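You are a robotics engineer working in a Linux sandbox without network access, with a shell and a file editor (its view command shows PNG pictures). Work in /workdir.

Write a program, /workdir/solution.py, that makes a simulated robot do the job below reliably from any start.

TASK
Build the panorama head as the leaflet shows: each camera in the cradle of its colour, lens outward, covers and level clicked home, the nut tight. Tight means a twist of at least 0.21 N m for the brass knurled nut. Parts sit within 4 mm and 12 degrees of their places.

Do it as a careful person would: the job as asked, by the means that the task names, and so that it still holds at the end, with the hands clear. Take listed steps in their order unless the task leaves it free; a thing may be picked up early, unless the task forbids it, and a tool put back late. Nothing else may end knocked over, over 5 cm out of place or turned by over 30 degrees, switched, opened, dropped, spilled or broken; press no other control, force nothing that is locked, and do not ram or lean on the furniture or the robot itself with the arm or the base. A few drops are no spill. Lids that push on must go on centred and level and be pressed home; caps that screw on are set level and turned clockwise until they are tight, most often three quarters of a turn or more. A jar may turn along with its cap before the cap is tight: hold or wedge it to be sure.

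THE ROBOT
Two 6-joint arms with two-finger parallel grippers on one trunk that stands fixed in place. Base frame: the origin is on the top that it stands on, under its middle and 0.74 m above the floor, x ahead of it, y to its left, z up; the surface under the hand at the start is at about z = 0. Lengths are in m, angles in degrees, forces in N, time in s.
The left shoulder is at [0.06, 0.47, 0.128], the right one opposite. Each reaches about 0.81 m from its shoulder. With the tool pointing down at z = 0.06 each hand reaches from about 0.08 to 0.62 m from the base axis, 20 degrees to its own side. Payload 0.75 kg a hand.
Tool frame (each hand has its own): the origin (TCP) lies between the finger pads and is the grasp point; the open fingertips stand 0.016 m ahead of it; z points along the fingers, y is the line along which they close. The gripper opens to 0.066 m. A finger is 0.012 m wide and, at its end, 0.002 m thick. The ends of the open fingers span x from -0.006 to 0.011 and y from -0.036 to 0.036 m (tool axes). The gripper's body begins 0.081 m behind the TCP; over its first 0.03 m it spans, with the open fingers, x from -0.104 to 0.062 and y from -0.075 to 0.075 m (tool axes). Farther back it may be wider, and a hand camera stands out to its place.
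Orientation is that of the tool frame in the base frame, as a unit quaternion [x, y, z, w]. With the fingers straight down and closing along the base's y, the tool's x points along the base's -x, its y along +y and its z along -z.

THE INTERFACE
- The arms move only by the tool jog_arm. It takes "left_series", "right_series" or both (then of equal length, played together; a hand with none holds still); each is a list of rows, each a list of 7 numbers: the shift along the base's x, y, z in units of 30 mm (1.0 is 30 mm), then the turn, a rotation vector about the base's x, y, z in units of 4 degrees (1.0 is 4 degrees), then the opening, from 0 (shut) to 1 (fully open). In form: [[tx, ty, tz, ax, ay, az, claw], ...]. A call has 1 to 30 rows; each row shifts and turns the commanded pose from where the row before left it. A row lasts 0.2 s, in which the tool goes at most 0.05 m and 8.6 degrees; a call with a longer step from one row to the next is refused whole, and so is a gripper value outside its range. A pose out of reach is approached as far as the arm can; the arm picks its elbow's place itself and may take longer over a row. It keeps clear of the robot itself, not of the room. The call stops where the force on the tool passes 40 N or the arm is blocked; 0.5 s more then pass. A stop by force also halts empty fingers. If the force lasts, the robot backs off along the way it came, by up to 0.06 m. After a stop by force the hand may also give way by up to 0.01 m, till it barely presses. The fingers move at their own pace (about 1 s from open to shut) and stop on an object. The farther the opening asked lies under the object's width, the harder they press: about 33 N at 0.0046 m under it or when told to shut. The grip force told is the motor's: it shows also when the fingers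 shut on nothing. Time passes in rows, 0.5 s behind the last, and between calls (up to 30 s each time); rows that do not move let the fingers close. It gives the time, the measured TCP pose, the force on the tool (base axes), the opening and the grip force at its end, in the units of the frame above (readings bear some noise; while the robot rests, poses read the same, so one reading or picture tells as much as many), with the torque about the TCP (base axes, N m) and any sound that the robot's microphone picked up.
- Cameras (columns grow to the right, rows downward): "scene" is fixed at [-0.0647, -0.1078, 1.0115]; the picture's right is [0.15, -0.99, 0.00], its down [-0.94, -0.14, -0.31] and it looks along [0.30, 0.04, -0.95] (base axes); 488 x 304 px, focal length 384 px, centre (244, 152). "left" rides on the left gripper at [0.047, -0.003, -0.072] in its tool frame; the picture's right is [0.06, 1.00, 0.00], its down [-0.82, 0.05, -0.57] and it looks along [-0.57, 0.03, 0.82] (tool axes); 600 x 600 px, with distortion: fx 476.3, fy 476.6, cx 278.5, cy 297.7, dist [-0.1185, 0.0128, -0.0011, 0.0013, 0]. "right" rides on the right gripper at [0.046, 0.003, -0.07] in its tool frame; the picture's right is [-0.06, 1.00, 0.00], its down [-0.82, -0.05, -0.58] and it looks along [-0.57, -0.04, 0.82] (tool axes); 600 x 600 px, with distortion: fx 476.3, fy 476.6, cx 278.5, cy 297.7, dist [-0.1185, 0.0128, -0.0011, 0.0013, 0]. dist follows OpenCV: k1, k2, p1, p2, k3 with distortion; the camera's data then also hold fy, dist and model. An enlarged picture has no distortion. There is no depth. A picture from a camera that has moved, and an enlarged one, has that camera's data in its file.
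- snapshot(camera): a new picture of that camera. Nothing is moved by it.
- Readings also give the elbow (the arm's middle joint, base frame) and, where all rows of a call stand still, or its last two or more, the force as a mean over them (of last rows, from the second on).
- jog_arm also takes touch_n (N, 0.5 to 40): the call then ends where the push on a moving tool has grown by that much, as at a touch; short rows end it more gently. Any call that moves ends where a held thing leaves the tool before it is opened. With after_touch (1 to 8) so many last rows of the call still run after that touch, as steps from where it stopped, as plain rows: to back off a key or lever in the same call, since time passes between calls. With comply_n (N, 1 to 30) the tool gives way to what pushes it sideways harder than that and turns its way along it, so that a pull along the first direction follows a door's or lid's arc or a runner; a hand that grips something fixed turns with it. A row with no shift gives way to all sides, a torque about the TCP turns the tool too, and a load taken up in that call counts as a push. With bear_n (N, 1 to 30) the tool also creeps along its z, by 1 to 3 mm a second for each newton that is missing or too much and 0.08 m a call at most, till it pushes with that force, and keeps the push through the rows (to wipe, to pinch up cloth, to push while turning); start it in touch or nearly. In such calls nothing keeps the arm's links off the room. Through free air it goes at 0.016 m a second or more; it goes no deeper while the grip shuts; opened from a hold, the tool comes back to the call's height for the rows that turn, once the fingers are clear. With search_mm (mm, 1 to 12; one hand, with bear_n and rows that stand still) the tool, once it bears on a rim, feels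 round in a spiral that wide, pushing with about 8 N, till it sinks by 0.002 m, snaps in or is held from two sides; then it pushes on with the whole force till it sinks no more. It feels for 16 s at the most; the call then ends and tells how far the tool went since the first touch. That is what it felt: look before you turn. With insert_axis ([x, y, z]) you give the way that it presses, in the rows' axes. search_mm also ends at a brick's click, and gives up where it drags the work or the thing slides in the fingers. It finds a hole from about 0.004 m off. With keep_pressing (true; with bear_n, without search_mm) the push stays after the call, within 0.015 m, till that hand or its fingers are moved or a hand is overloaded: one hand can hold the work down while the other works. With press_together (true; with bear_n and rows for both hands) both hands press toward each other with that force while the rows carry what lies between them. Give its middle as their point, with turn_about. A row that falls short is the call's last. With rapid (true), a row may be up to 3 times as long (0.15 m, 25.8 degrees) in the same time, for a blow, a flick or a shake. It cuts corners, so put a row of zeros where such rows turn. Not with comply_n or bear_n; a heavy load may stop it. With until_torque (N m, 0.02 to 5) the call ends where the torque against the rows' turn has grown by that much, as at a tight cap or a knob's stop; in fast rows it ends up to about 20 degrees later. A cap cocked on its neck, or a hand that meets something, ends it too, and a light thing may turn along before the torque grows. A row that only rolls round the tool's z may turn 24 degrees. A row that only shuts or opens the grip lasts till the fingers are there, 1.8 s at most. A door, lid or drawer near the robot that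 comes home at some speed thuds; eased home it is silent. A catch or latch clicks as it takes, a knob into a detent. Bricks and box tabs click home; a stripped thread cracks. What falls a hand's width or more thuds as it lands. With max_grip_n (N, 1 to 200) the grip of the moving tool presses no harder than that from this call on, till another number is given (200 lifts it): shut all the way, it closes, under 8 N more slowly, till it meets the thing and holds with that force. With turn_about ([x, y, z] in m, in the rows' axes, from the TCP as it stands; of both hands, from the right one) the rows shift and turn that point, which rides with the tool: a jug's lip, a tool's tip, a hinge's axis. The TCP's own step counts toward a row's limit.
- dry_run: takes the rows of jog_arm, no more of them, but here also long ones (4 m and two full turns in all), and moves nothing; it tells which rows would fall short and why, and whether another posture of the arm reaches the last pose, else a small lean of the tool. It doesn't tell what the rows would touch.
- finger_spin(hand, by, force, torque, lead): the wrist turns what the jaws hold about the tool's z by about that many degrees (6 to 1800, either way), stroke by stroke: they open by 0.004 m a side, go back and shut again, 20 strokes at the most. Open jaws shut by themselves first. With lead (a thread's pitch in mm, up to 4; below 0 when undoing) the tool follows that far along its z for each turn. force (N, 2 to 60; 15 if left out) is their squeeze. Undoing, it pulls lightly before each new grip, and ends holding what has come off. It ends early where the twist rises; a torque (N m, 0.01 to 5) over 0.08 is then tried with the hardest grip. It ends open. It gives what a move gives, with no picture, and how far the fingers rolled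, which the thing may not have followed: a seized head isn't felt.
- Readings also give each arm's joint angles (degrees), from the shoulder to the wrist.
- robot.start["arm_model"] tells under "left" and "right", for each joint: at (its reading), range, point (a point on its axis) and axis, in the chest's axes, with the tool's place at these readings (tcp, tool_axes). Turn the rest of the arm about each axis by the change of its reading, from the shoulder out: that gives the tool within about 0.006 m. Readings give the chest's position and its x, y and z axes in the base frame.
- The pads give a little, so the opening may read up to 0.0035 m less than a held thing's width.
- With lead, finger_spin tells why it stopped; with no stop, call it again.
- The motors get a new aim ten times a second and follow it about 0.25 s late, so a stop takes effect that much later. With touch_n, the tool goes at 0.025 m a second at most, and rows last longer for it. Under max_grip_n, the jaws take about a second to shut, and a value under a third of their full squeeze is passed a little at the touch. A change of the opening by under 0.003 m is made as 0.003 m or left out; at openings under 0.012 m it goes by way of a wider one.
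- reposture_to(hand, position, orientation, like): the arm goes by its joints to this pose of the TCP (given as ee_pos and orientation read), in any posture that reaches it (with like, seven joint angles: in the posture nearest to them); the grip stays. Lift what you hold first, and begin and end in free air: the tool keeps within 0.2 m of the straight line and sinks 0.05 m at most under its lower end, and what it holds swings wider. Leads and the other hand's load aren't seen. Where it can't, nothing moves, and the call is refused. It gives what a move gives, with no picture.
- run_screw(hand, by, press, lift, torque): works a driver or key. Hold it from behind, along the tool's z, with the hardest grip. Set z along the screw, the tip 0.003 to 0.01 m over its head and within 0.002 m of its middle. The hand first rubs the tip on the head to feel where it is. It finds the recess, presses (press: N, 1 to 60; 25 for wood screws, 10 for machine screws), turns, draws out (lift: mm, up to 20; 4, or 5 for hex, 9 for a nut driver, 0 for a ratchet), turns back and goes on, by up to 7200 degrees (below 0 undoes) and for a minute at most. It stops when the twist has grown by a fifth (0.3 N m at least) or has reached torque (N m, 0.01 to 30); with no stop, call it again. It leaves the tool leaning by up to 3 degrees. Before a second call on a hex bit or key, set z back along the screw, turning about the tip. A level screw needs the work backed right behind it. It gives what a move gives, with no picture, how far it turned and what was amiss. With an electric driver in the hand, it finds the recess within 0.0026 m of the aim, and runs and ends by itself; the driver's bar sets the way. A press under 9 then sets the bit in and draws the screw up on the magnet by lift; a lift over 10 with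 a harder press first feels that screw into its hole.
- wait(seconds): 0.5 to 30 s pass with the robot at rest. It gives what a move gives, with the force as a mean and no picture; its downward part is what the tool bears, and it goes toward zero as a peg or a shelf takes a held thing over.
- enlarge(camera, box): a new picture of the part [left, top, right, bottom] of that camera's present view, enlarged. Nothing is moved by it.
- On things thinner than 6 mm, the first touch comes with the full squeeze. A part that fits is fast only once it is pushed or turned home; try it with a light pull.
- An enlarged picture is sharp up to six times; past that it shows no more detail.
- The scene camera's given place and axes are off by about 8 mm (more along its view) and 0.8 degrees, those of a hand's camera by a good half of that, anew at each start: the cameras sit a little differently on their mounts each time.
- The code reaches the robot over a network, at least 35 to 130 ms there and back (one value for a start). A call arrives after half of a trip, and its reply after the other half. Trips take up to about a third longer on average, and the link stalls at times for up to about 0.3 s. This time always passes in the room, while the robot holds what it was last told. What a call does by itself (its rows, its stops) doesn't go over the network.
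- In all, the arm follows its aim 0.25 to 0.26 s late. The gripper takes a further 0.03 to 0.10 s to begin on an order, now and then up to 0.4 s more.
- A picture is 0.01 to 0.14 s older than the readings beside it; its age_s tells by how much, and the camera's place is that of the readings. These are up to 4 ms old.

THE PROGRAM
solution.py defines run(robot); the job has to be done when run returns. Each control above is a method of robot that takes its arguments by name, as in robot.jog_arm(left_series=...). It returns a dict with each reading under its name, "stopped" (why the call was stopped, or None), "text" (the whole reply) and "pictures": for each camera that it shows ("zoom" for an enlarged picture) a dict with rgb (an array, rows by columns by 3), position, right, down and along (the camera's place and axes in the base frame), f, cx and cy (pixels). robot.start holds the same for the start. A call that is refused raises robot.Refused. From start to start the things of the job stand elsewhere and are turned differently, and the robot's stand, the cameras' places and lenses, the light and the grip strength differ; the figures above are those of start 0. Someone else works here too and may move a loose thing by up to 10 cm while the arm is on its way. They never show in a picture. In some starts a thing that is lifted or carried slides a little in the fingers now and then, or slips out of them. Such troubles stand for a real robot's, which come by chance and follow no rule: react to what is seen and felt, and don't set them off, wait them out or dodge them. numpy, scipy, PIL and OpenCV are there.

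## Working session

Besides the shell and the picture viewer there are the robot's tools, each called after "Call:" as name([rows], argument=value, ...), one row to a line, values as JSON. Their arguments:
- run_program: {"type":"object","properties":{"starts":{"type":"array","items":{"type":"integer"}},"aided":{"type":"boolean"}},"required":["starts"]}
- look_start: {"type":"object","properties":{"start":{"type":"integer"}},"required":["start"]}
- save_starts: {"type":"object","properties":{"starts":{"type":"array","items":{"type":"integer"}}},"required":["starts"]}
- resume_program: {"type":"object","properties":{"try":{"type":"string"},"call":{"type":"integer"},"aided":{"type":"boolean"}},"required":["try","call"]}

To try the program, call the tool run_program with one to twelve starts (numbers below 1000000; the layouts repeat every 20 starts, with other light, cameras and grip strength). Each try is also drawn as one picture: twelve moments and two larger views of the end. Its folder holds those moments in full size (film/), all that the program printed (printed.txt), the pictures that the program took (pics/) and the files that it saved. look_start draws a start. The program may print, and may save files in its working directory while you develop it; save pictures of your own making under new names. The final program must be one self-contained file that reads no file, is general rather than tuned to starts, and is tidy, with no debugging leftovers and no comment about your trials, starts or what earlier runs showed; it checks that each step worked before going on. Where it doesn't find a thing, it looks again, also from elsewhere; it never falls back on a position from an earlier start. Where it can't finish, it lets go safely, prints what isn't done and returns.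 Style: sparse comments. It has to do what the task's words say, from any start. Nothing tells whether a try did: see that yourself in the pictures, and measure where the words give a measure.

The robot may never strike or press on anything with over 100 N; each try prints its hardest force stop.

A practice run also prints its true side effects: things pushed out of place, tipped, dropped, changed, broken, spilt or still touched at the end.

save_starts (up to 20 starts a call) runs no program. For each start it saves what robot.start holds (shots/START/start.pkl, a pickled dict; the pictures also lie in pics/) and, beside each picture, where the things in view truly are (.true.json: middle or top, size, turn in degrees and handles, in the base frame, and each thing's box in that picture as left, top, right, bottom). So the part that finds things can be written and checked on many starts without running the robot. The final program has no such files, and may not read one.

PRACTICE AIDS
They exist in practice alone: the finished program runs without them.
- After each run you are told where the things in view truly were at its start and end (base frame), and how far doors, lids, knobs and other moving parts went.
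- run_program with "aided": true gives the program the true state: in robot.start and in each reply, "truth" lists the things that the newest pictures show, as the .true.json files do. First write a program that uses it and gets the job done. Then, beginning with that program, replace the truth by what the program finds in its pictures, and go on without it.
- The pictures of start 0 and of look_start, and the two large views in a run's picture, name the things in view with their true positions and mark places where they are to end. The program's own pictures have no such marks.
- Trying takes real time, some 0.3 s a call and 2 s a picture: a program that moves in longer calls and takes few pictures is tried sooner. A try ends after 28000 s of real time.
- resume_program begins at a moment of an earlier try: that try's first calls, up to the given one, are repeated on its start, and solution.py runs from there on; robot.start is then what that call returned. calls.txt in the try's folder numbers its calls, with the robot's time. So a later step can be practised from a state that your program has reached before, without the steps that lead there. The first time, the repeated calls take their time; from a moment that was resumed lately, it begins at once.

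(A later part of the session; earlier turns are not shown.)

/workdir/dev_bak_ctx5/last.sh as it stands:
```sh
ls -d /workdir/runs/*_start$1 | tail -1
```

```bash
cd /workdir && ls dev && ls runs | tail -20 && wc -l dev/[a-k]_*.py
```

```text
_a.py
a_geom.py
an1.py
an2.py
b_mesh.py
build.sh
c1.py
c_shapes.py
clicks.py
crop.py
d_fit.py
dbg.py
drops.sh
ds.py
e1.py
e2.py
e_arm.py
ed.py
f1.py
f2.py
f3.py
f_scene.py
g_find.py
h1.py
h2.py
h3.py
h_plan.py
headP.pkl
headP2.pkl
headfits.pkl
i_bench.py
j_job.py
k1.py
k2.py
k3.py
kin0.py
last.sh
lib.py
m1.py
m2.py
m3.py
mont.py
off.py
old_job.py
p1.py
p2.py
p3.py
p4.py
p5.py
p6.py
q1.py
q10.py
q11.py
q12.py
q13.py
q2.py
q3.py
q4.py
q5.py
q6.py
q7.py
q8.py
q9.py
r1.py
see.py
see2.py
shapefit.py
slides.py
t1.py
t10.py
t2.py
t3.py
t4.py
t5.py
t6.py
t7.py
t8.py
t9.py
v1.py
v2.py
x_common.py
xlib.py
xlib2.py
y.py
y_drop.py
y_move.py
028_start9
029_start18
030_start24
030_start25
030_start26
030_start30
030_start31
030_start47
031_start32
031_start35
031_start36
031_start37
032_start32
032_start35
032_start36
032_start37
033_start21
033_start29
033_start38
033_start39
   143 dev/a_geom.py
    68 dev/b_mesh.py
    79 dev/c_shapes.py
   232 dev/d_fit.py
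   326 dev/e_arm.py
   307 dev/f_scene.py
   385 dev/g_find.py
   200 dev/h_plan.py
   213 dev/i_bench.py
   589 dev/j_job.py
  2542 total
```

```bash
cd /workdir/dev && cat build.sh drops.sh last.sh && sh drops.sh 033 | tail -60
```

```text
#!/bin/sh
# build.sh [extra files]: concatenates the modules (+ experiment) into solution.py
cd /workdir/dev; cat [a-k]_*.py "$@" > ../solution.py; python -c "import ast;ast.parse(open('/workdir/solution.py').read())" && wc -l ../solution.py
#!/bin/sh
for d in /workdir/runs/$1*; do echo "== $d $(grep STEP $d/notes.txt | tail -1 | sed 's/.* t=/t=/') drops $(grep -c DROP $d/notes.txt)"; grep "TROUBLE\|END" $d/notes.txt | grep -v "by the test" | sed 's/TROUBLE Setback//; s/the //g' | cut -c1-${3:-80} | awk '{k=$0; sub(/^ *[0-9]+ /,"",k); if(k!=p)print; p=k}' | tail -${2:-8}; done
#!/bin/sh
# last.sh RUNPREFIX : short digest of each run
for d in /workdir/runs/$1*; do echo "== $d: $(grep -c STEP $d/notes.txt) steps, $(grep STEP $d/notes.txt | tail -1 | sed 's/.* t=/t=/')"; grep "TROUBLE\|stopped\|Error\|END\| post " $d/notes.txt | grep -v "torque grew" | cut -c1-150 | head -${2:-14}; done
== /workdir/runs/033_start21 t=1982 cpu=168 drops 6
 547 ('it cannot be fitted as it is held')
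 596 ('head is not where it was')
 712 ('it is no longer where it was')
 844 ('head is not where it was')
 909 ('it does not take thread')
 913 ('it cannot be fitted as it is held')
 963 ('head is not where it was')
1060 END 
== /workdir/runs/033_start29 t=2984 cpu=341 drops 4
 202 ('it does not go in')
 494 ('it is no longer where it was')
 530 ('head is not where it was')
 737 ('it is no longer where it was')
 824 ('it was not found')
1132 ('it is no longer where it was')
1203 ('it was not found')
1353 END clamp nut tightening nut
== /workdir/runs/033_start38 t=1339 cpu=96 drops 3
 408 ('head is not where it was')
 788 END 
== /workdir/runs/033_start39 t=1601 cpu=167 drops 3
  99 ('head is not where it was')
 205 ('it is no longer where it was')
 225 ('head is not where it was')
 581 ('it is not seen in fingers')
 619 ('head is not where it was')
 876 END 
```

```bash
cd /workdir/dev && cat j_job.py
```

```text
# --------------------------------------------------------------------- job

GRIP = 18.0
TIP = np.array([3.6, 0, 15.8]) * MM
HOME = 2.5 * MM
THREAD_START, THREAD_LENGTH, THREAD_PITCH = 97 * MM, 7 * MM, 1.25 * MM
STROKE = 155 * DEG
EASY_REACH = 0.543
FIRM = 0.34  # N m as read: what the nut needs, the wrist's friction and a margin


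def plumb(arm, point):
    """The least turn away from the upright that lets the arm's tool reach down along it to a point."""
    axis = np.cross(unit((point - arm.shoulder) * [1, 1, 0]), EZ)
    turns = [rot(axis * lean) for lean in np.arange(0, 30, 0.5) * DEG]
    return next((R for R in turns if arm.model.joints(pose(point, R @ pointing(0)))[2] > 30 * DEG), turns[-1])


@dataclass
class Step:
    """A part, its seat on an earlier one, and how far above that seat it first meets its guide."""
    name: str
    kind: Kind
    base: "Step" = None
    seat: np.ndarray = None
    entry: float = 0.0
    clicks: bool = False
    thing: Thing = None
    tries: int = 0

    @property
    def screws(self):
        return self.kind.name == "nut"

    @property
    def upright(self):
        return (2 if self.screws else 17) * DEG

    @property
    def goal(self):
        return self.base.thing.T @ self.seat

    def goal_for(self, arm):
        """The goal; the nut, which is turned by the wrist, leans as the hand has to."""
        goal = self.goal
        return pose(goal[:3, 3], plumb(arm, goal[:3, 3] + [0, 0, 30 * MM]) @ goal[:3, :3]) if self.screws else goal

    def holds(self, thing):
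        T = inv(self.goal) @ thing.T
        turn = tilt_of(T) if self.kind.round else min(norm(rotvec(T[:3, :3] @ R)) for R in self.kind.symmetry)
        run_down = np.clip(T[2, 3], -THREAD_LENGTH * self.screws, 0)
        return norm(T[:3, 3] - run_down * EZ) < 3 * MM and turn < 7 * DEG


def leaflet_steps():
    head = Step("the head", HEAD_KIND)
    cameras = [Step(f"the {colour} camera", KINDS[colour + " camera"], head, CRADLES[colour], 13 * MM) for colour in COLOURS]
    top = DECK + 58 * MM
    clamp = Step("the clamp", KINDS["clamp"], head, pose([0, 0, top]), POST_TOP - top)
    return [head, Step("the spacer tube", KINDS["tube"], head, pose([0, 0, DECK]), POST_TOP - DECK),
            Step("the level", KINDS["level"], head, SOCKET, 7 * MM, clicks=True), *cameras,
            *[Step(step.name + "'s cell", KINDS["cell"], step, pose([0, 0, 19 * MM]), 25 * MM) for step in cameras],
            *[Step(step.name + "'s cover", KINDS["cover"], step, pose([0, 0, 44 * MM]), 10 * MM, True) for step in cameras],
            clamp, Step("the nut", KINDS["nut"], clamp, pose([0, 0, THREAD_START - top]), POST_TOP - THREAD_START)]


def measure_held(scene, view, thing, wide, enough=0.75):
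    """Finds how a thing lies in the fingers, where it may have slid or swung; tells whether it was seen."""
    doubt = spread(np.array([2.5, 1, 2.5]) * MM, np.array([3, 6, 4]) * DEG, view.tool[:3, :3])
    T, fit = scene.fit(view, thing, doubt, wide)
    if fit.found < enough:
        starts = [shifted(view.tool @ pose(PAD, ry(swing * DEG)) @ pose(-PAD) @ thing.local, [0, 0, -slide * MM])
                  for swing, slide in itertools.product((-30, -15, 0, 15, 30), (-5, 0, 6))]
        other = max((scene.fit(view, thing, 9 * doubt, 4 * MM, start) for start in starts), key=lambda option: option[1].found)
        if other[1].found > max(0.62, fit.found + 0.17):
            T, fit = other
    note("in hand", thing, T, fit, view)
    if seen := fit.found > min(0.5, enough):
        thing.put(T, view.arm)
    return seen


def measure_seat(bench, view, step, wide):
    """Finds the head anew, and the part on it that the step builds on; tells whether they were in view."""
    scene, head, base = bench.scene, bench.scene.head, step.base.thing
    T, fit = scene.fit(view, head, spread(np.array([1.5, 1.5, 0.7]) * MM, np.array([0.15, 0.15, 0.6]) * DEG), wide)
    if fit.points < 25:
        return False
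    if fit.found < 0.55:
        slid = spread(np.array([8, 8, 0.7]) * MM, np.array([0.15, 0.15, 6]) * DEG)
        starts = [nudged(head.T, np.r_[x * MM, y * MM, 0, 0, 0, turn * DEG])
                  for x, y, turn in itertools.product((-7, 0, 7), (-7, 0, 7), (-5, 0, 5))]
        T, fit = max([(T, fit)] + [scene.fit(view, head, slid, 5 * MM, start) for start in starts],
                     key=lambda option: option[1].found + 0.05 * (option[0] is T))
    note("head", head, T, fit, view)
    if fit.found < 0.5:
        bench.unsure.append(head.middle)
        raise Setback("the head is not where it was")
    head.put(T)
    if base is not head:
        T, fit = scene.fit(view, base, spread(np.array([0.8, 0.8, 0.2]) * MM, np.array([0.3, 0.3, 1.2]) * DEG), 2.5 * MM)
        note("base", base, T, fit, view)
        if fit.found > 0.5:
            base.put(T, head)
    return True


def stroke_start(arm, step):
    """The tool's axes at the start of a stroke on the nut."""
    T = step.goal_for(arm) @ pose([0, 0, 22 * MM], pointing(0))
    return T[:3, :3] @ rz(-STROKE - arm.model.joints(T)[5])


def release(arm):
    arm.grip(arm.opening + 9 * MM)
    arm.way_out = None
    arm.follow(arm.q + np.outer(eased(6), arm.at_height(arm.q, PAD, apply(arm.T, PAD)[2] + 22 * MM) - arm.q))


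class Fitting:
    """Brings a held thing home into its seat."""

    def __init__(self, bench, thing, step):
        self.bench, self.scene, self.arm, self.thing, self.step = bench, bench.scene, thing.parent, thing, step
        if step.screws:
            goal = step.goal if thing.local[2, 2] < -math.cos(6 * DEG) else None
        else:
            goal = plan_landing(self.scene, thing, step.goal, step.entry, step.upright)[1]
        if goal is None:
            raise Setback("it cannot be fitted as it is held")
        self.turn = inv(step.goal) @ goal

    @property
    def goal(self):
        return self.step.goal @ self.turn

    @property
    def height(self):
        return self.thing.T[2, 3] - self.goal[2, 3]

    @property
    def foot(self):
        return self.thing.local[:3, 3]

    def tool(self, height):
        R = stroke_start(self.arm, self.step) if self.step.screws else self.goal[:3, :3] @ self.thing.local[:3, :3].T
        return pose(self.goal[:3, 3] + height * EZ - R @ self.foot, R)

    def over_entry(self, q, height):
        return self.arm.at_height(q, self.foot, self.goal[2, 3] + self.step.entry + height)

    def poised(self):
        q = self.arm.model.joints(self.tool(self.step.entry))
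        if not q[2] > 22 * DEG:
            raise Setback("its seat is out of reach as it is held")
        return self.over_entry(q, 9 * MM)

    def measure(self, wide, enough):
        """One picture of the held thing and of what it goes into; tells whether that was in view."""
        view = self.arm.look(np.vstack([self.thing.corners(), self.goal[:3, 3] + 0.05 * np.vstack([UP[:2], -UP[:2]])]))
        if not measure_held(self.scene, view, self.thing, wide, enough):
            raise Setback("it is not seen in the fingers")
        return measure_seat(self.bench, view, self.step, wide)

    def enter(self):
        """Aims from just above, and then sinks by the shoulder alone, which keeps the aim."""
        arm, thing, entry = self.arm, self.thing, self.step.entry
        self.bench.travel(arm, raised(arm, self.poised(), thing.corners(thing.local), CRUISE))
        if not self.measure(5 * MM, 0.75):
            arm.follow(arm.q + np.outer(eased(6), 0.6 * (self.poised() - arm.q)))
            self.measure(5 * MM, 0.4)
        arm.follow(arm.q + np.outer(eased(10), self.poised() - arm.q))
        if not self.measure(2.5 * MM, 0.4):
            raise Setback("its seat is not in view")
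        worst = arm.settle(self.tool(entry), self.foot, 0.5 * MM, ahead=True, tries=8)
        note("aimed", worst, self.height, gap(self.goal, thing.T))
        arm.way_out = self.tool(entry + 6 * MM)
        for depth in (5 * MM, 4 * MM):
            if self.height > entry - 1.5 * MM:
                arm.follow([self.over_entry(arm.q, h) for h in np.linspace(self.height - entry, -depth, 7)[1:]],
                           fine=True, touching=True, rest=2)
                note("entered", self.height, gap(self.goal, thing.T), arm.force)

    def lower(self):
        """Feels the way down, pushing harder and wiggling where it sticks."""
        arm, thing = self.arm, self.thing
        for push in (7, 8, 14, 20):
            before = np.inf
            while HOME < self.height < before - 1.5 * MM:
                before = self.height
                arm.line(self.tool(max(before - 9 * MM, -1 * MM)), 0.005, touching=True, rest=2)
            note("down", self.height, gap(self.goal, thing.T), arm.force)
            arm.bear(-push * EZ, self.foot)
            measure_held(self.scene, arm.look(thing.corners(), margin=50), thing, 4 * MM, 0.6)
            note("borne", push, self.height, gap(self.goal, thing.T), arm.force, arm.clicked)
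            if self.height < HOME:
                return
            if tilt_of(thing.T) > 8 * DEG or (push > 7 and self.height > self.step.entry - 2 * MM):
                break
            arm.wiggle()
        raise Setback("it does not go in")

    def click(self, point, forces):
        for force in forces:
            if self.arm.clicked or self.arm.force[2] > 30:
                break
            self.arm.bear(-force * EZ, point)
            note("pushed", force, self.arm.force, self.arm.clicked, apply(self.arm.T, point)[2])
        self.arm.bear(-2 * EZ, point)

    def press(self):
        """Presses the released thing home with the shut fingertips."""
        arm, R = self.arm, self.arm.T[:3, :3]
        above = pose(self.thing.middle + self.thing.kind.mesh.centre + [0, 0, 8 * MM] - R @ TIP, R)
        arm.line(above)
        arm.grip(0)
        arm.settle(above, TIP, 1.5 * MM, 2 * MM, 3 * DEG)
        arm.line(shifted(above, [0, 0, -9 * MM]), 0.004, touching=True)
        self.click(TIP, range(16, 49, 4))
        arm.line(shifted(above, [0, 0, 10 * MM]))
        arm.grip(50 * MM)

    def engage(self):
        """Turns the nut onto the thread under a light push."""
        for end in np.linspace(-95, 165, 5) * DEG:
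            self.arm.bear((-5 if self.height > -1.5 * MM else -1) * EZ, self.foot)
            self.arm.roll(end - self.arm.q[5])
            note("engaging", self.height, gap(self.goal, self.thing.T)[:3] / MM, self.arm.force, self.arm.twist * 10)
            if self.height > 3.5 * MM and norm(gap(self.goal, self.thing.T)[:2]) > 4 * MM:
                break
        if self.height > 3.5 * MM:
            raise Setback("it does not take the thread")

    def run(self):
        arm, thing, step = self.arm, self.thing, self.step
        self.enter()
        if step.screws:
            self.engage()
        else:
            self.lower()
        if step.clicks:
            self.click(self.foot, range(12, 25, 4))
        else:
            arm.bear(1 * EZ, self.foot)
        thing.put(self.goal)
        release(arm)
        if step.clicks and not arm.clicked:
            self.press()
        view, placed = arm.look(thing.corners(), margin=60), thing.T
        found = self.scene.untwin([view], thing, spread(np.array([1, 1, 2]) * MM, 2 * DEG), 4 * MM, 0.25)
        note("after", thing, placed, found, view)
        if found < 0.45 or not step.holds(thing):
            self.bench.lose(thing)
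            raise Setback("it is not seen in its seat")
        if step.clicks and not arm.clicked:
            raise Setback("it did not click")
        thing.put(placed, self.scene.head)
        step.thing = thing


class Tightening:
    """Runs the nut down in strokes of the wrist until it takes a firm twist."""

    def __init__(self, bench, step):
        self.bench, self.step, self.nut = bench, step, step.thing
        self.arm = min(bench.arms, key=lambda arm: tilt_of(step.goal_for(arm)) + 0.1 * norm(arm.T[:3, 3] - step.goal[:3, 3]))
        self.left = THREAD_LENGTH + self.nut.T[2, 3] - step.goal[2, 3]

    @property
    def place(self):
        return shifted(self.step.goal, (self.left - THREAD_LENGTH) * EZ)

    def grasp(self, point, above=0.0):
        R = stroke_start(self.arm, self.step)
        return pose(self.place[:3, 3] + (11.5 * MM + above) * EZ - R @ point, R)

    def measure(self):
        """How far the nut stands above its seat."""
        scene, nut = self.bench.scene, self.nut
        nut.put(self.place, scene.head)
        view = self.arm.look(np.vstack([nut.corners(), self.step.base.thing.corners()]))
        measure_seat(self.bench, view, self.step, 3 * MM)
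        nut.put(self.place, scene.head)
        T, fit = scene.fit(view, nut, spread(np.array([0.4, 0.4, 1.5]) * MM, 2 * DEG), 3 * MM)
        note("nut", nut, T, fit, view)
        if fit.found < 0.45:
            self.bench.lose(nut)
            self.step.thing = None
            raise Setback("it is not seen on the thread")
        return float(np.clip(self.left + T[2, 3] - nut.T[2, 3], 0, THREAD_LENGTH))

    def clasp(self, point, force):
        arm, grasp = self.arm, self.grasp(point)
        if norm(gap(arm.T, grasp)[:3]) > 4 * MM:
            arm.line(shifted(grasp, [0, 0, 1.5 * MM]), 0.008)
        worst = arm.settle(grasp, point, 0.9 * MM, 2 * MM, 1.5 * DEG)
        arm.grip(0, force)
        note("regrip", worst, gap(grasp, arm.T), arm.opening, self.left)
        if abs(arm.opening - 28.5 * MM) > 3.5 * MM:
            raise Setback("the fingers did not close on it")

    def stroke(self):
        """One long turn about the nut's axis; tells whether it met the seat."""
        self.clasp(PAD * EZ, GRIP)
        if self.left > THREAD_LENGTH - 1 * MM:
            self.arm.bear(-4 * EZ, PAD)
        self.arm.roll(STROKE - self.arm.q[5], (20 if self.left > 1.8 * MM else 5) * DEG, until_torque=0.12)
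        note("stroke", self.arm.q[5] / DEG, self.arm.twist * 10, self.arm.force, self.arm.opening)
        return bool(self.arm.stopped)

    def wring(self):
        """Small turns with the hardest grip; tells whether the twist became firm."""
        arm = self.arm
        self.clasp(PAD, 200)
        width = arm.opening
        for _ in range(25):
            arm.roll((1 if arm.twist > 0.2 else 2) * DEG)
            note("firm", arm.q[5] / DEG, arm.twist * 10, arm.opening)
            if arm.twist > FIRM or arm.opening < width - 1.5 * MM:
                break
        return arm.twist > FIRM

    def approach(self):
        self.arm.claw = 44 * MM / OPENING
        self.bench.travel(self.arm, self.arm.model.joints(self.grasp(PAD * EZ, 22 * MM)))
        self.left = self.measure()

    def run(self):
        arm = self.arm
        self.approach()
        seated = self.left < 0.8 * MM
        for _ in range(16):
            firm = seated and self.wring()
            seated = not seated and self.stroke()
            self.left = max(0.0, self.left - THREAD_PITCH * (arm.q[5] + STROKE) / (2 * math.pi))
            arm.grip(44 * MM)
            if firm:
                break
            if seated:
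                self.approach()
            else:
                arm.roll(-STROKE - arm.q[5])
                self.left = (self.left + self.measure()) / 2
        release(arm)
        if not firm or self.measure() > 1.5 * MM:
            raise Setback("it is not tight")
        return True


class Job(Bench):
    def __init__(self, robot):
        super().__init__(robot)
        self.steps = leaflet_steps()
        self.shunned, self.misfits, self.tight = [], 0, False

    def prepare(self):
        views = self.calibrate()
        self.steps[0].thing = self.scene.head
        views += self.survey(np.ones(len(TABLE)), 12)
        self.take_stock(views, 0.6, True)

    def inspect(self, arm, thing):
        """Looks closely at a loose thing; tells whether it lies much as was thought."""
        view, before = arm.look(thing.corners(), margin=60), thing.T
        found = self.scene.untwin([view], thing, spread(np.array([5, 5, 1.5]) * MM, np.array([3, 3, 8]) * DEG), 5 * MM, 0.12)
        note("inspect", thing, before, found, view)
        if found < 0.55:
            self.scene.mirages.append((thing.kind, thing.middle))
            self.lose(thing)
            raise Setback("it is no longer where it was")
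        change = gap(before, thing.T)
        return norm(change[:3]) < 6 * MM and norm(change[3:]) < 12 * DEG

    def pick(self, thing, leg):
        """Takes a thing up, unless it turns out to need another plan."""
        arm = leg.arm
        _, tool, opening = leg.pick.choice(leg.grasp)
        hold, width = inv(thing.T) @ tool, thing.kind.widths[leg.grasp]
        arm.claw = opening / OPENING
        self.shunned.append((arm, tool))
        self.travel(arm, arm.solve(leg.pick.course(tool)[2]))
        if not self.inspect(arm, thing):
            self.shunned.pop()
            return
        tool = thing.T @ hold
        arm.way_out = tool @ pose([0, 0, -30 * MM])
        for back, within in ((18 * MM, 1.5 * MM), (0, 1.0 * MM)):
            goal = tool @ pose([0, 0, -back])
            arm.line(shifted(goal, [0, 0, 1.5 * MM]), 0.008, touching=not back)
            note("approach", gap(goal, arm.T), arm.force)
            worst = arm.settle(goal, PAD, within, 3 * MM if back else 1 * MM, 2 * DEG, 2 if back else 4)
        note("settled", worst, gap(tool, arm.T), arm.force)
        if worst > 3.5:
            self.unsure.append(thing.middle)
            raise Setback("the fingers met something")
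        arm.grip(0, GRIP)
        note("grip", arm.opening, width)
        if abs(arm.opening - width + 1.5 * MM) > 3.5 * MM:
            arm.grip(opening)
            self.unsure.append(thing.middle)
            raise Setback("the fingers did not close on it")
        lift = 18 * MM
        if norm((thing.middle - self.scene.head.middle)[:2]) < 0.01:
            lift = max(lift, POST_TOP + 8 * MM - thing.T[2, 3])
        thing.put(thing.T, arm)
        thing.local[1, 3] -= apply(thing.local @ hold, PAD)[1]
        self.misfits, arm.way_out = 0, None
        arm.clicked = self.other(arm).clicked = False
        arm.line(shifted(arm.T, [0, 0, lift]), 0.008)

    def set_down(self, thing, stop=None):
        arm = thing.parent
        goal = None if stop is None else plan_landing(self.scene, thing, stop, 5 * MM, 35 * DEG)[1]
        goal = plan_stop(self.scene, thing) if goal is None else goal
        if goal is None:
            raise Setback("there is nowhere to put it down")
        self.travel(arm, arm.solve(shifted(goal, [0, 0, 25 * MM]) @ inv(thing.local)))
        seen = measure_held(self.scene, arm.look(thing.corners(), margin=50), thing, 5 * MM)
        tool = goal @ inv(thing.local)
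        arm.line(shifted(tool, [0, 0, 5 * MM]), 0.006)
        arm.settle(shifted(tool, [0, 0, 4 * MM]), thing.local[:3, 3], 2 * MM, 2 * MM)
        arm.line(shifted(tool, [0, 0, -1.5 * MM]), 0.003, touching=True)
        note("set down", gap(goal, thing.T), arm.force)
        thing.put(shifted(goal, (thing.T - goal)[:3, 3] * [1, 1, 0]))
        release(arm)
        if not seen or all(norm(goal[2, :3] - rest[2]) > 3 * DEG for rest in thing.kind.rests):
            self.unsure.append(thing.middle)

    def fetch(self, step):
        """Takes up the handiest part for a step, and sets it down again if it needs another grasp."""
        options = []
        for thing in self.scene.things:
            if thing.kind is step.kind and thing.parent is None:
                if step.holds(thing) and (not step.clicks or any(arm.clicked for arm in self.arms)):
                    thing.put(thing.T, self.scene.head)
                    step.thing = thing
                    return
                in_the_way = norm((thing.middle - self.scene.head.middle)[:2]) < 0.09
                for local in [thing.local] + [thing.twin(OVER)] * (thing.kind.name == "tube" and tilt_of(thing.T) > 45 * DEG):
                    thing.local = local
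                    leg = plan_carry(self.scene, thing, step, self.shunned)
                    options.append((leg.cost - 20 * in_the_way, leg, thing, local))
        cost, leg, thing, local = min(options, key=lambda option: option[0], default=(np.inf, None, None, None))
        if not np.isfinite(cost):
            self.unsure += [option[2].middle for option in options]
            raise Setback("no way to take it was found" if options else "it was not found")
        thing.local = local
        note("PLAN", step.name, leg.arm.name, leg.cost, leg.direct, leg.stopover is not None, math.degrees(math.acos(-leg.pick.choice(leg.grasp)[1][2, 2])), thing.kind.widths[leg.grasp])
        self.pick(thing, leg)
        if thing.parent and not leg.direct:
            self.set_down(thing, leg.stopover)

    def plan_slide(self, arm):
        """A free shift of the head that brings its post within the arm's easy reach, and near the other's."""
        head = self.scene.head
        obstacles = self.scene.obstacles([head] + [thing for thing in self.scene.things if thing.parent is head])
        ways = np.array([rz(way * DEG) @ EX for way in range(0, 360, 10)])
        rim = head.middle * [1, 1, 0] + 87 * MM * ways + 9 * MM * EZ
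        room = min(8 * MM, obstacles.clearance(rim) - 0.5 * MM)

        def cost(shift):
            near, far = (norm((head.middle + shift - one.shoulder)[:2]) for one in (arm, self.other(arm)))
            return max(near, EASY_REACH) + 0.2 * far + 0.1 * norm(shift)
        longest = max(46 * MM, norm((head.middle - arm.shoulder)[:2]) - EASY_REACH + 10 * MM)
        shifts = [length * way for way in ways for length in np.arange(10 * MM, longest, 5 * MM)]
        return next((shift for shift in sorted(shifts, key=cost) if cost(shift) < cost(0) - 6 * MM
                     and min(obstacles.clearance(rim + t * shift) for t in (0.25, 0.5, 0.75, 1)) > room), None)

    def draw_near(self, reach):
        """Slides the head closer by its post, if it stands farther than that from both arms."""
        head, tube = self.scene.head, self.steps[1]
        arm = min(self.arms, key=lambda arm: norm((head.middle - arm.shoulder)[:2]))
        out = (head.middle - arm.shoulder)[:2]
        shift = None if norm(out) < reach or any(map(self.held, self.arms)) else self.plan_slide(arm)
        if shift is None:
            return
        bare = all(thing.parent is None and norm((thing.middle - head.middle)[:2]) > 0.09 for thing in self.scene.things)
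        height = 45 * MM if bare else POST_TOP - 10 * MM
        turns = [pointing(math.atan2(out[1], out[0]), lean * DEG) for lean in range(0, 50, 2)]
        R = next((R for R in turns if arm.model.joints(pose(head.middle + 0.07 * EZ - R @ TIP, R))[2] > 44 * DEG), turns[-1])

        def grasp(z):
            return pose(apply(head.T, [0, 0, z]) - R @ TIP, R)

        arm.claw = 44 * MM / OPENING
        self.travel(arm, arm.solve(grasp(POST_TOP + 20 * MM)))
        measure_seat(self, arm.look(head.corners()), tube, 5 * MM)
        arm.line(grasp(height + 2 * MM), 0.008)
        arm.settle(grasp(height), TIP, 1.2 * MM, 2 * MM, 3 * DEG)
        arm.grip(0, 200)
        note("post", arm.opening, shift / MM, gap(grasp(height), arm.T))
        if not 4 * MM < arm.opening < 17 * MM:
            raise Setback("the fingers did not close on the post")
        start, before = head.T, apply(arm.T, TIP)
        for share in np.minimum(np.arange(1, norm(shift) / (4 * MM) + 3) * 4 * MM / norm(shift), 1):
            miss = np.clip(before + share * shift - apply(arm.T, TIP), -7 * MM, 7 * MM)
            arm.jog([np.r_[0.4 * miss, 0, 0, 0]] * 2)
            head.put(shifted(start, (apply(arm.T, TIP) - before) * [1, 1, 0]))
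            note("drawn", (apply(arm.T, TIP) - before) / MM, arm.force, arm.opening)
            if norm(arm.force) > 32:
                break
        arm.bear(0 * EZ, TIP)
        arm.grip(44 * MM)
        arm.line(grasp(POST_TOP + 20 * MM), 0.008)
        measure_seat(self, arm.look(head.corners()), tube, 5 * MM)

    def advance(self, step):
        """Does the next thing that a step needs."""
        if step.thing is not None:
            self.tight = Tightening(self, step).run()
            return
        if step.base is None:
            return self.prepare()
        self.draw_near(EASY_REACH + (13 if step.screws or step is self.steps[1] else 55) * MM)
        if not any(map(self.held, self.arms)):
            self.fetch(step)
        for thing in filter(None, map(self.held, self.arms)):
            self.misfits += 1
            if self.misfits > 1:
                measure_held(self.scene, thing.parent.look(thing.corners(), margin=60), thing, 5 * MM)
            if self.misfits > 3:
                self.set_down(thing)
            else:
                Fitting(self, thing, step).run()

    def recover(self):
        """Notes what has left the fingers, and draws the hands out into free air."""
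        if any("force" in (arm.stopped or "") for arm in self.arms):
            self.unsure += [thing.middle for thing in self.scene.standing()]
        for arm in self.arms:
            arm.jog([STILL] * 6)
            thing = self.held(arm)
            if thing and arm.opening < 5 * MM:
                thing.put(thing.T)
                self.lose(thing)
            elif thing and arm.clicked:
                thing.put(thing.T)
                release(arm)
                self.unsure.append(thing.middle)
            elif not thing and arm.claw == 0:
                arm.grip(arm.opening + 10 * MM)
            way_out, arm.way_out = arm.way_out, None
            if way_out is not None:
                arm.line(pose(way_out[:3, 3], arm.T[:3, :3]), 0.008, touching=True)

    def work(self):
        """Goes through the leaflet, trying a step again after a setback."""
        upset = False
        while not self.tight:
            step = next((step for step in self.steps if step.thing is None), self.steps[-1])
            step.tries += 1
            if step.tries > (20 if step.base else 5):
                return
            note("STEP", step.name, step.tries, checkpoint=not upset)
            try:
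                if upset:
                    self.recover()
                upset = False
                if step.base and (self.unsure or step.kind in self.missing()):
                    self.search(step)
                self.advance(step)
            except (Setback, ValueError, self.robot.Refused) as trouble:
                print(f"Setback with {step.name}: {trouble}")
                note("TROUBLE", trouble=trouble)
                upset = True

    def leave(self):
        """Puts down whatever is still held and parks the hands."""
        for _ in range(3):
            try:
                if not self.tight:
                    self.recover()
                for thing in filter(None, map(self.held, self.arms)):
                    self.set_down(thing)
                for arm in sorted(self.arms, key=lambda arm: abs(arm.T[1, 3])):
                    self.park(arm)
                return
            except (Setback, ValueError, self.robot.Refused) as trouble:
                print(f"Setback in leaving: {trouble}")


def run(robot):
    job = Job(robot)
    job.work()
    job.leave()
    undone = [step.name for step in job.steps if step.thing is None] + ["tightening the nut"] * (not job.tight)
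    print("Not done: " + ", ".join(undone) if undone else "The panorama head is built.")
```

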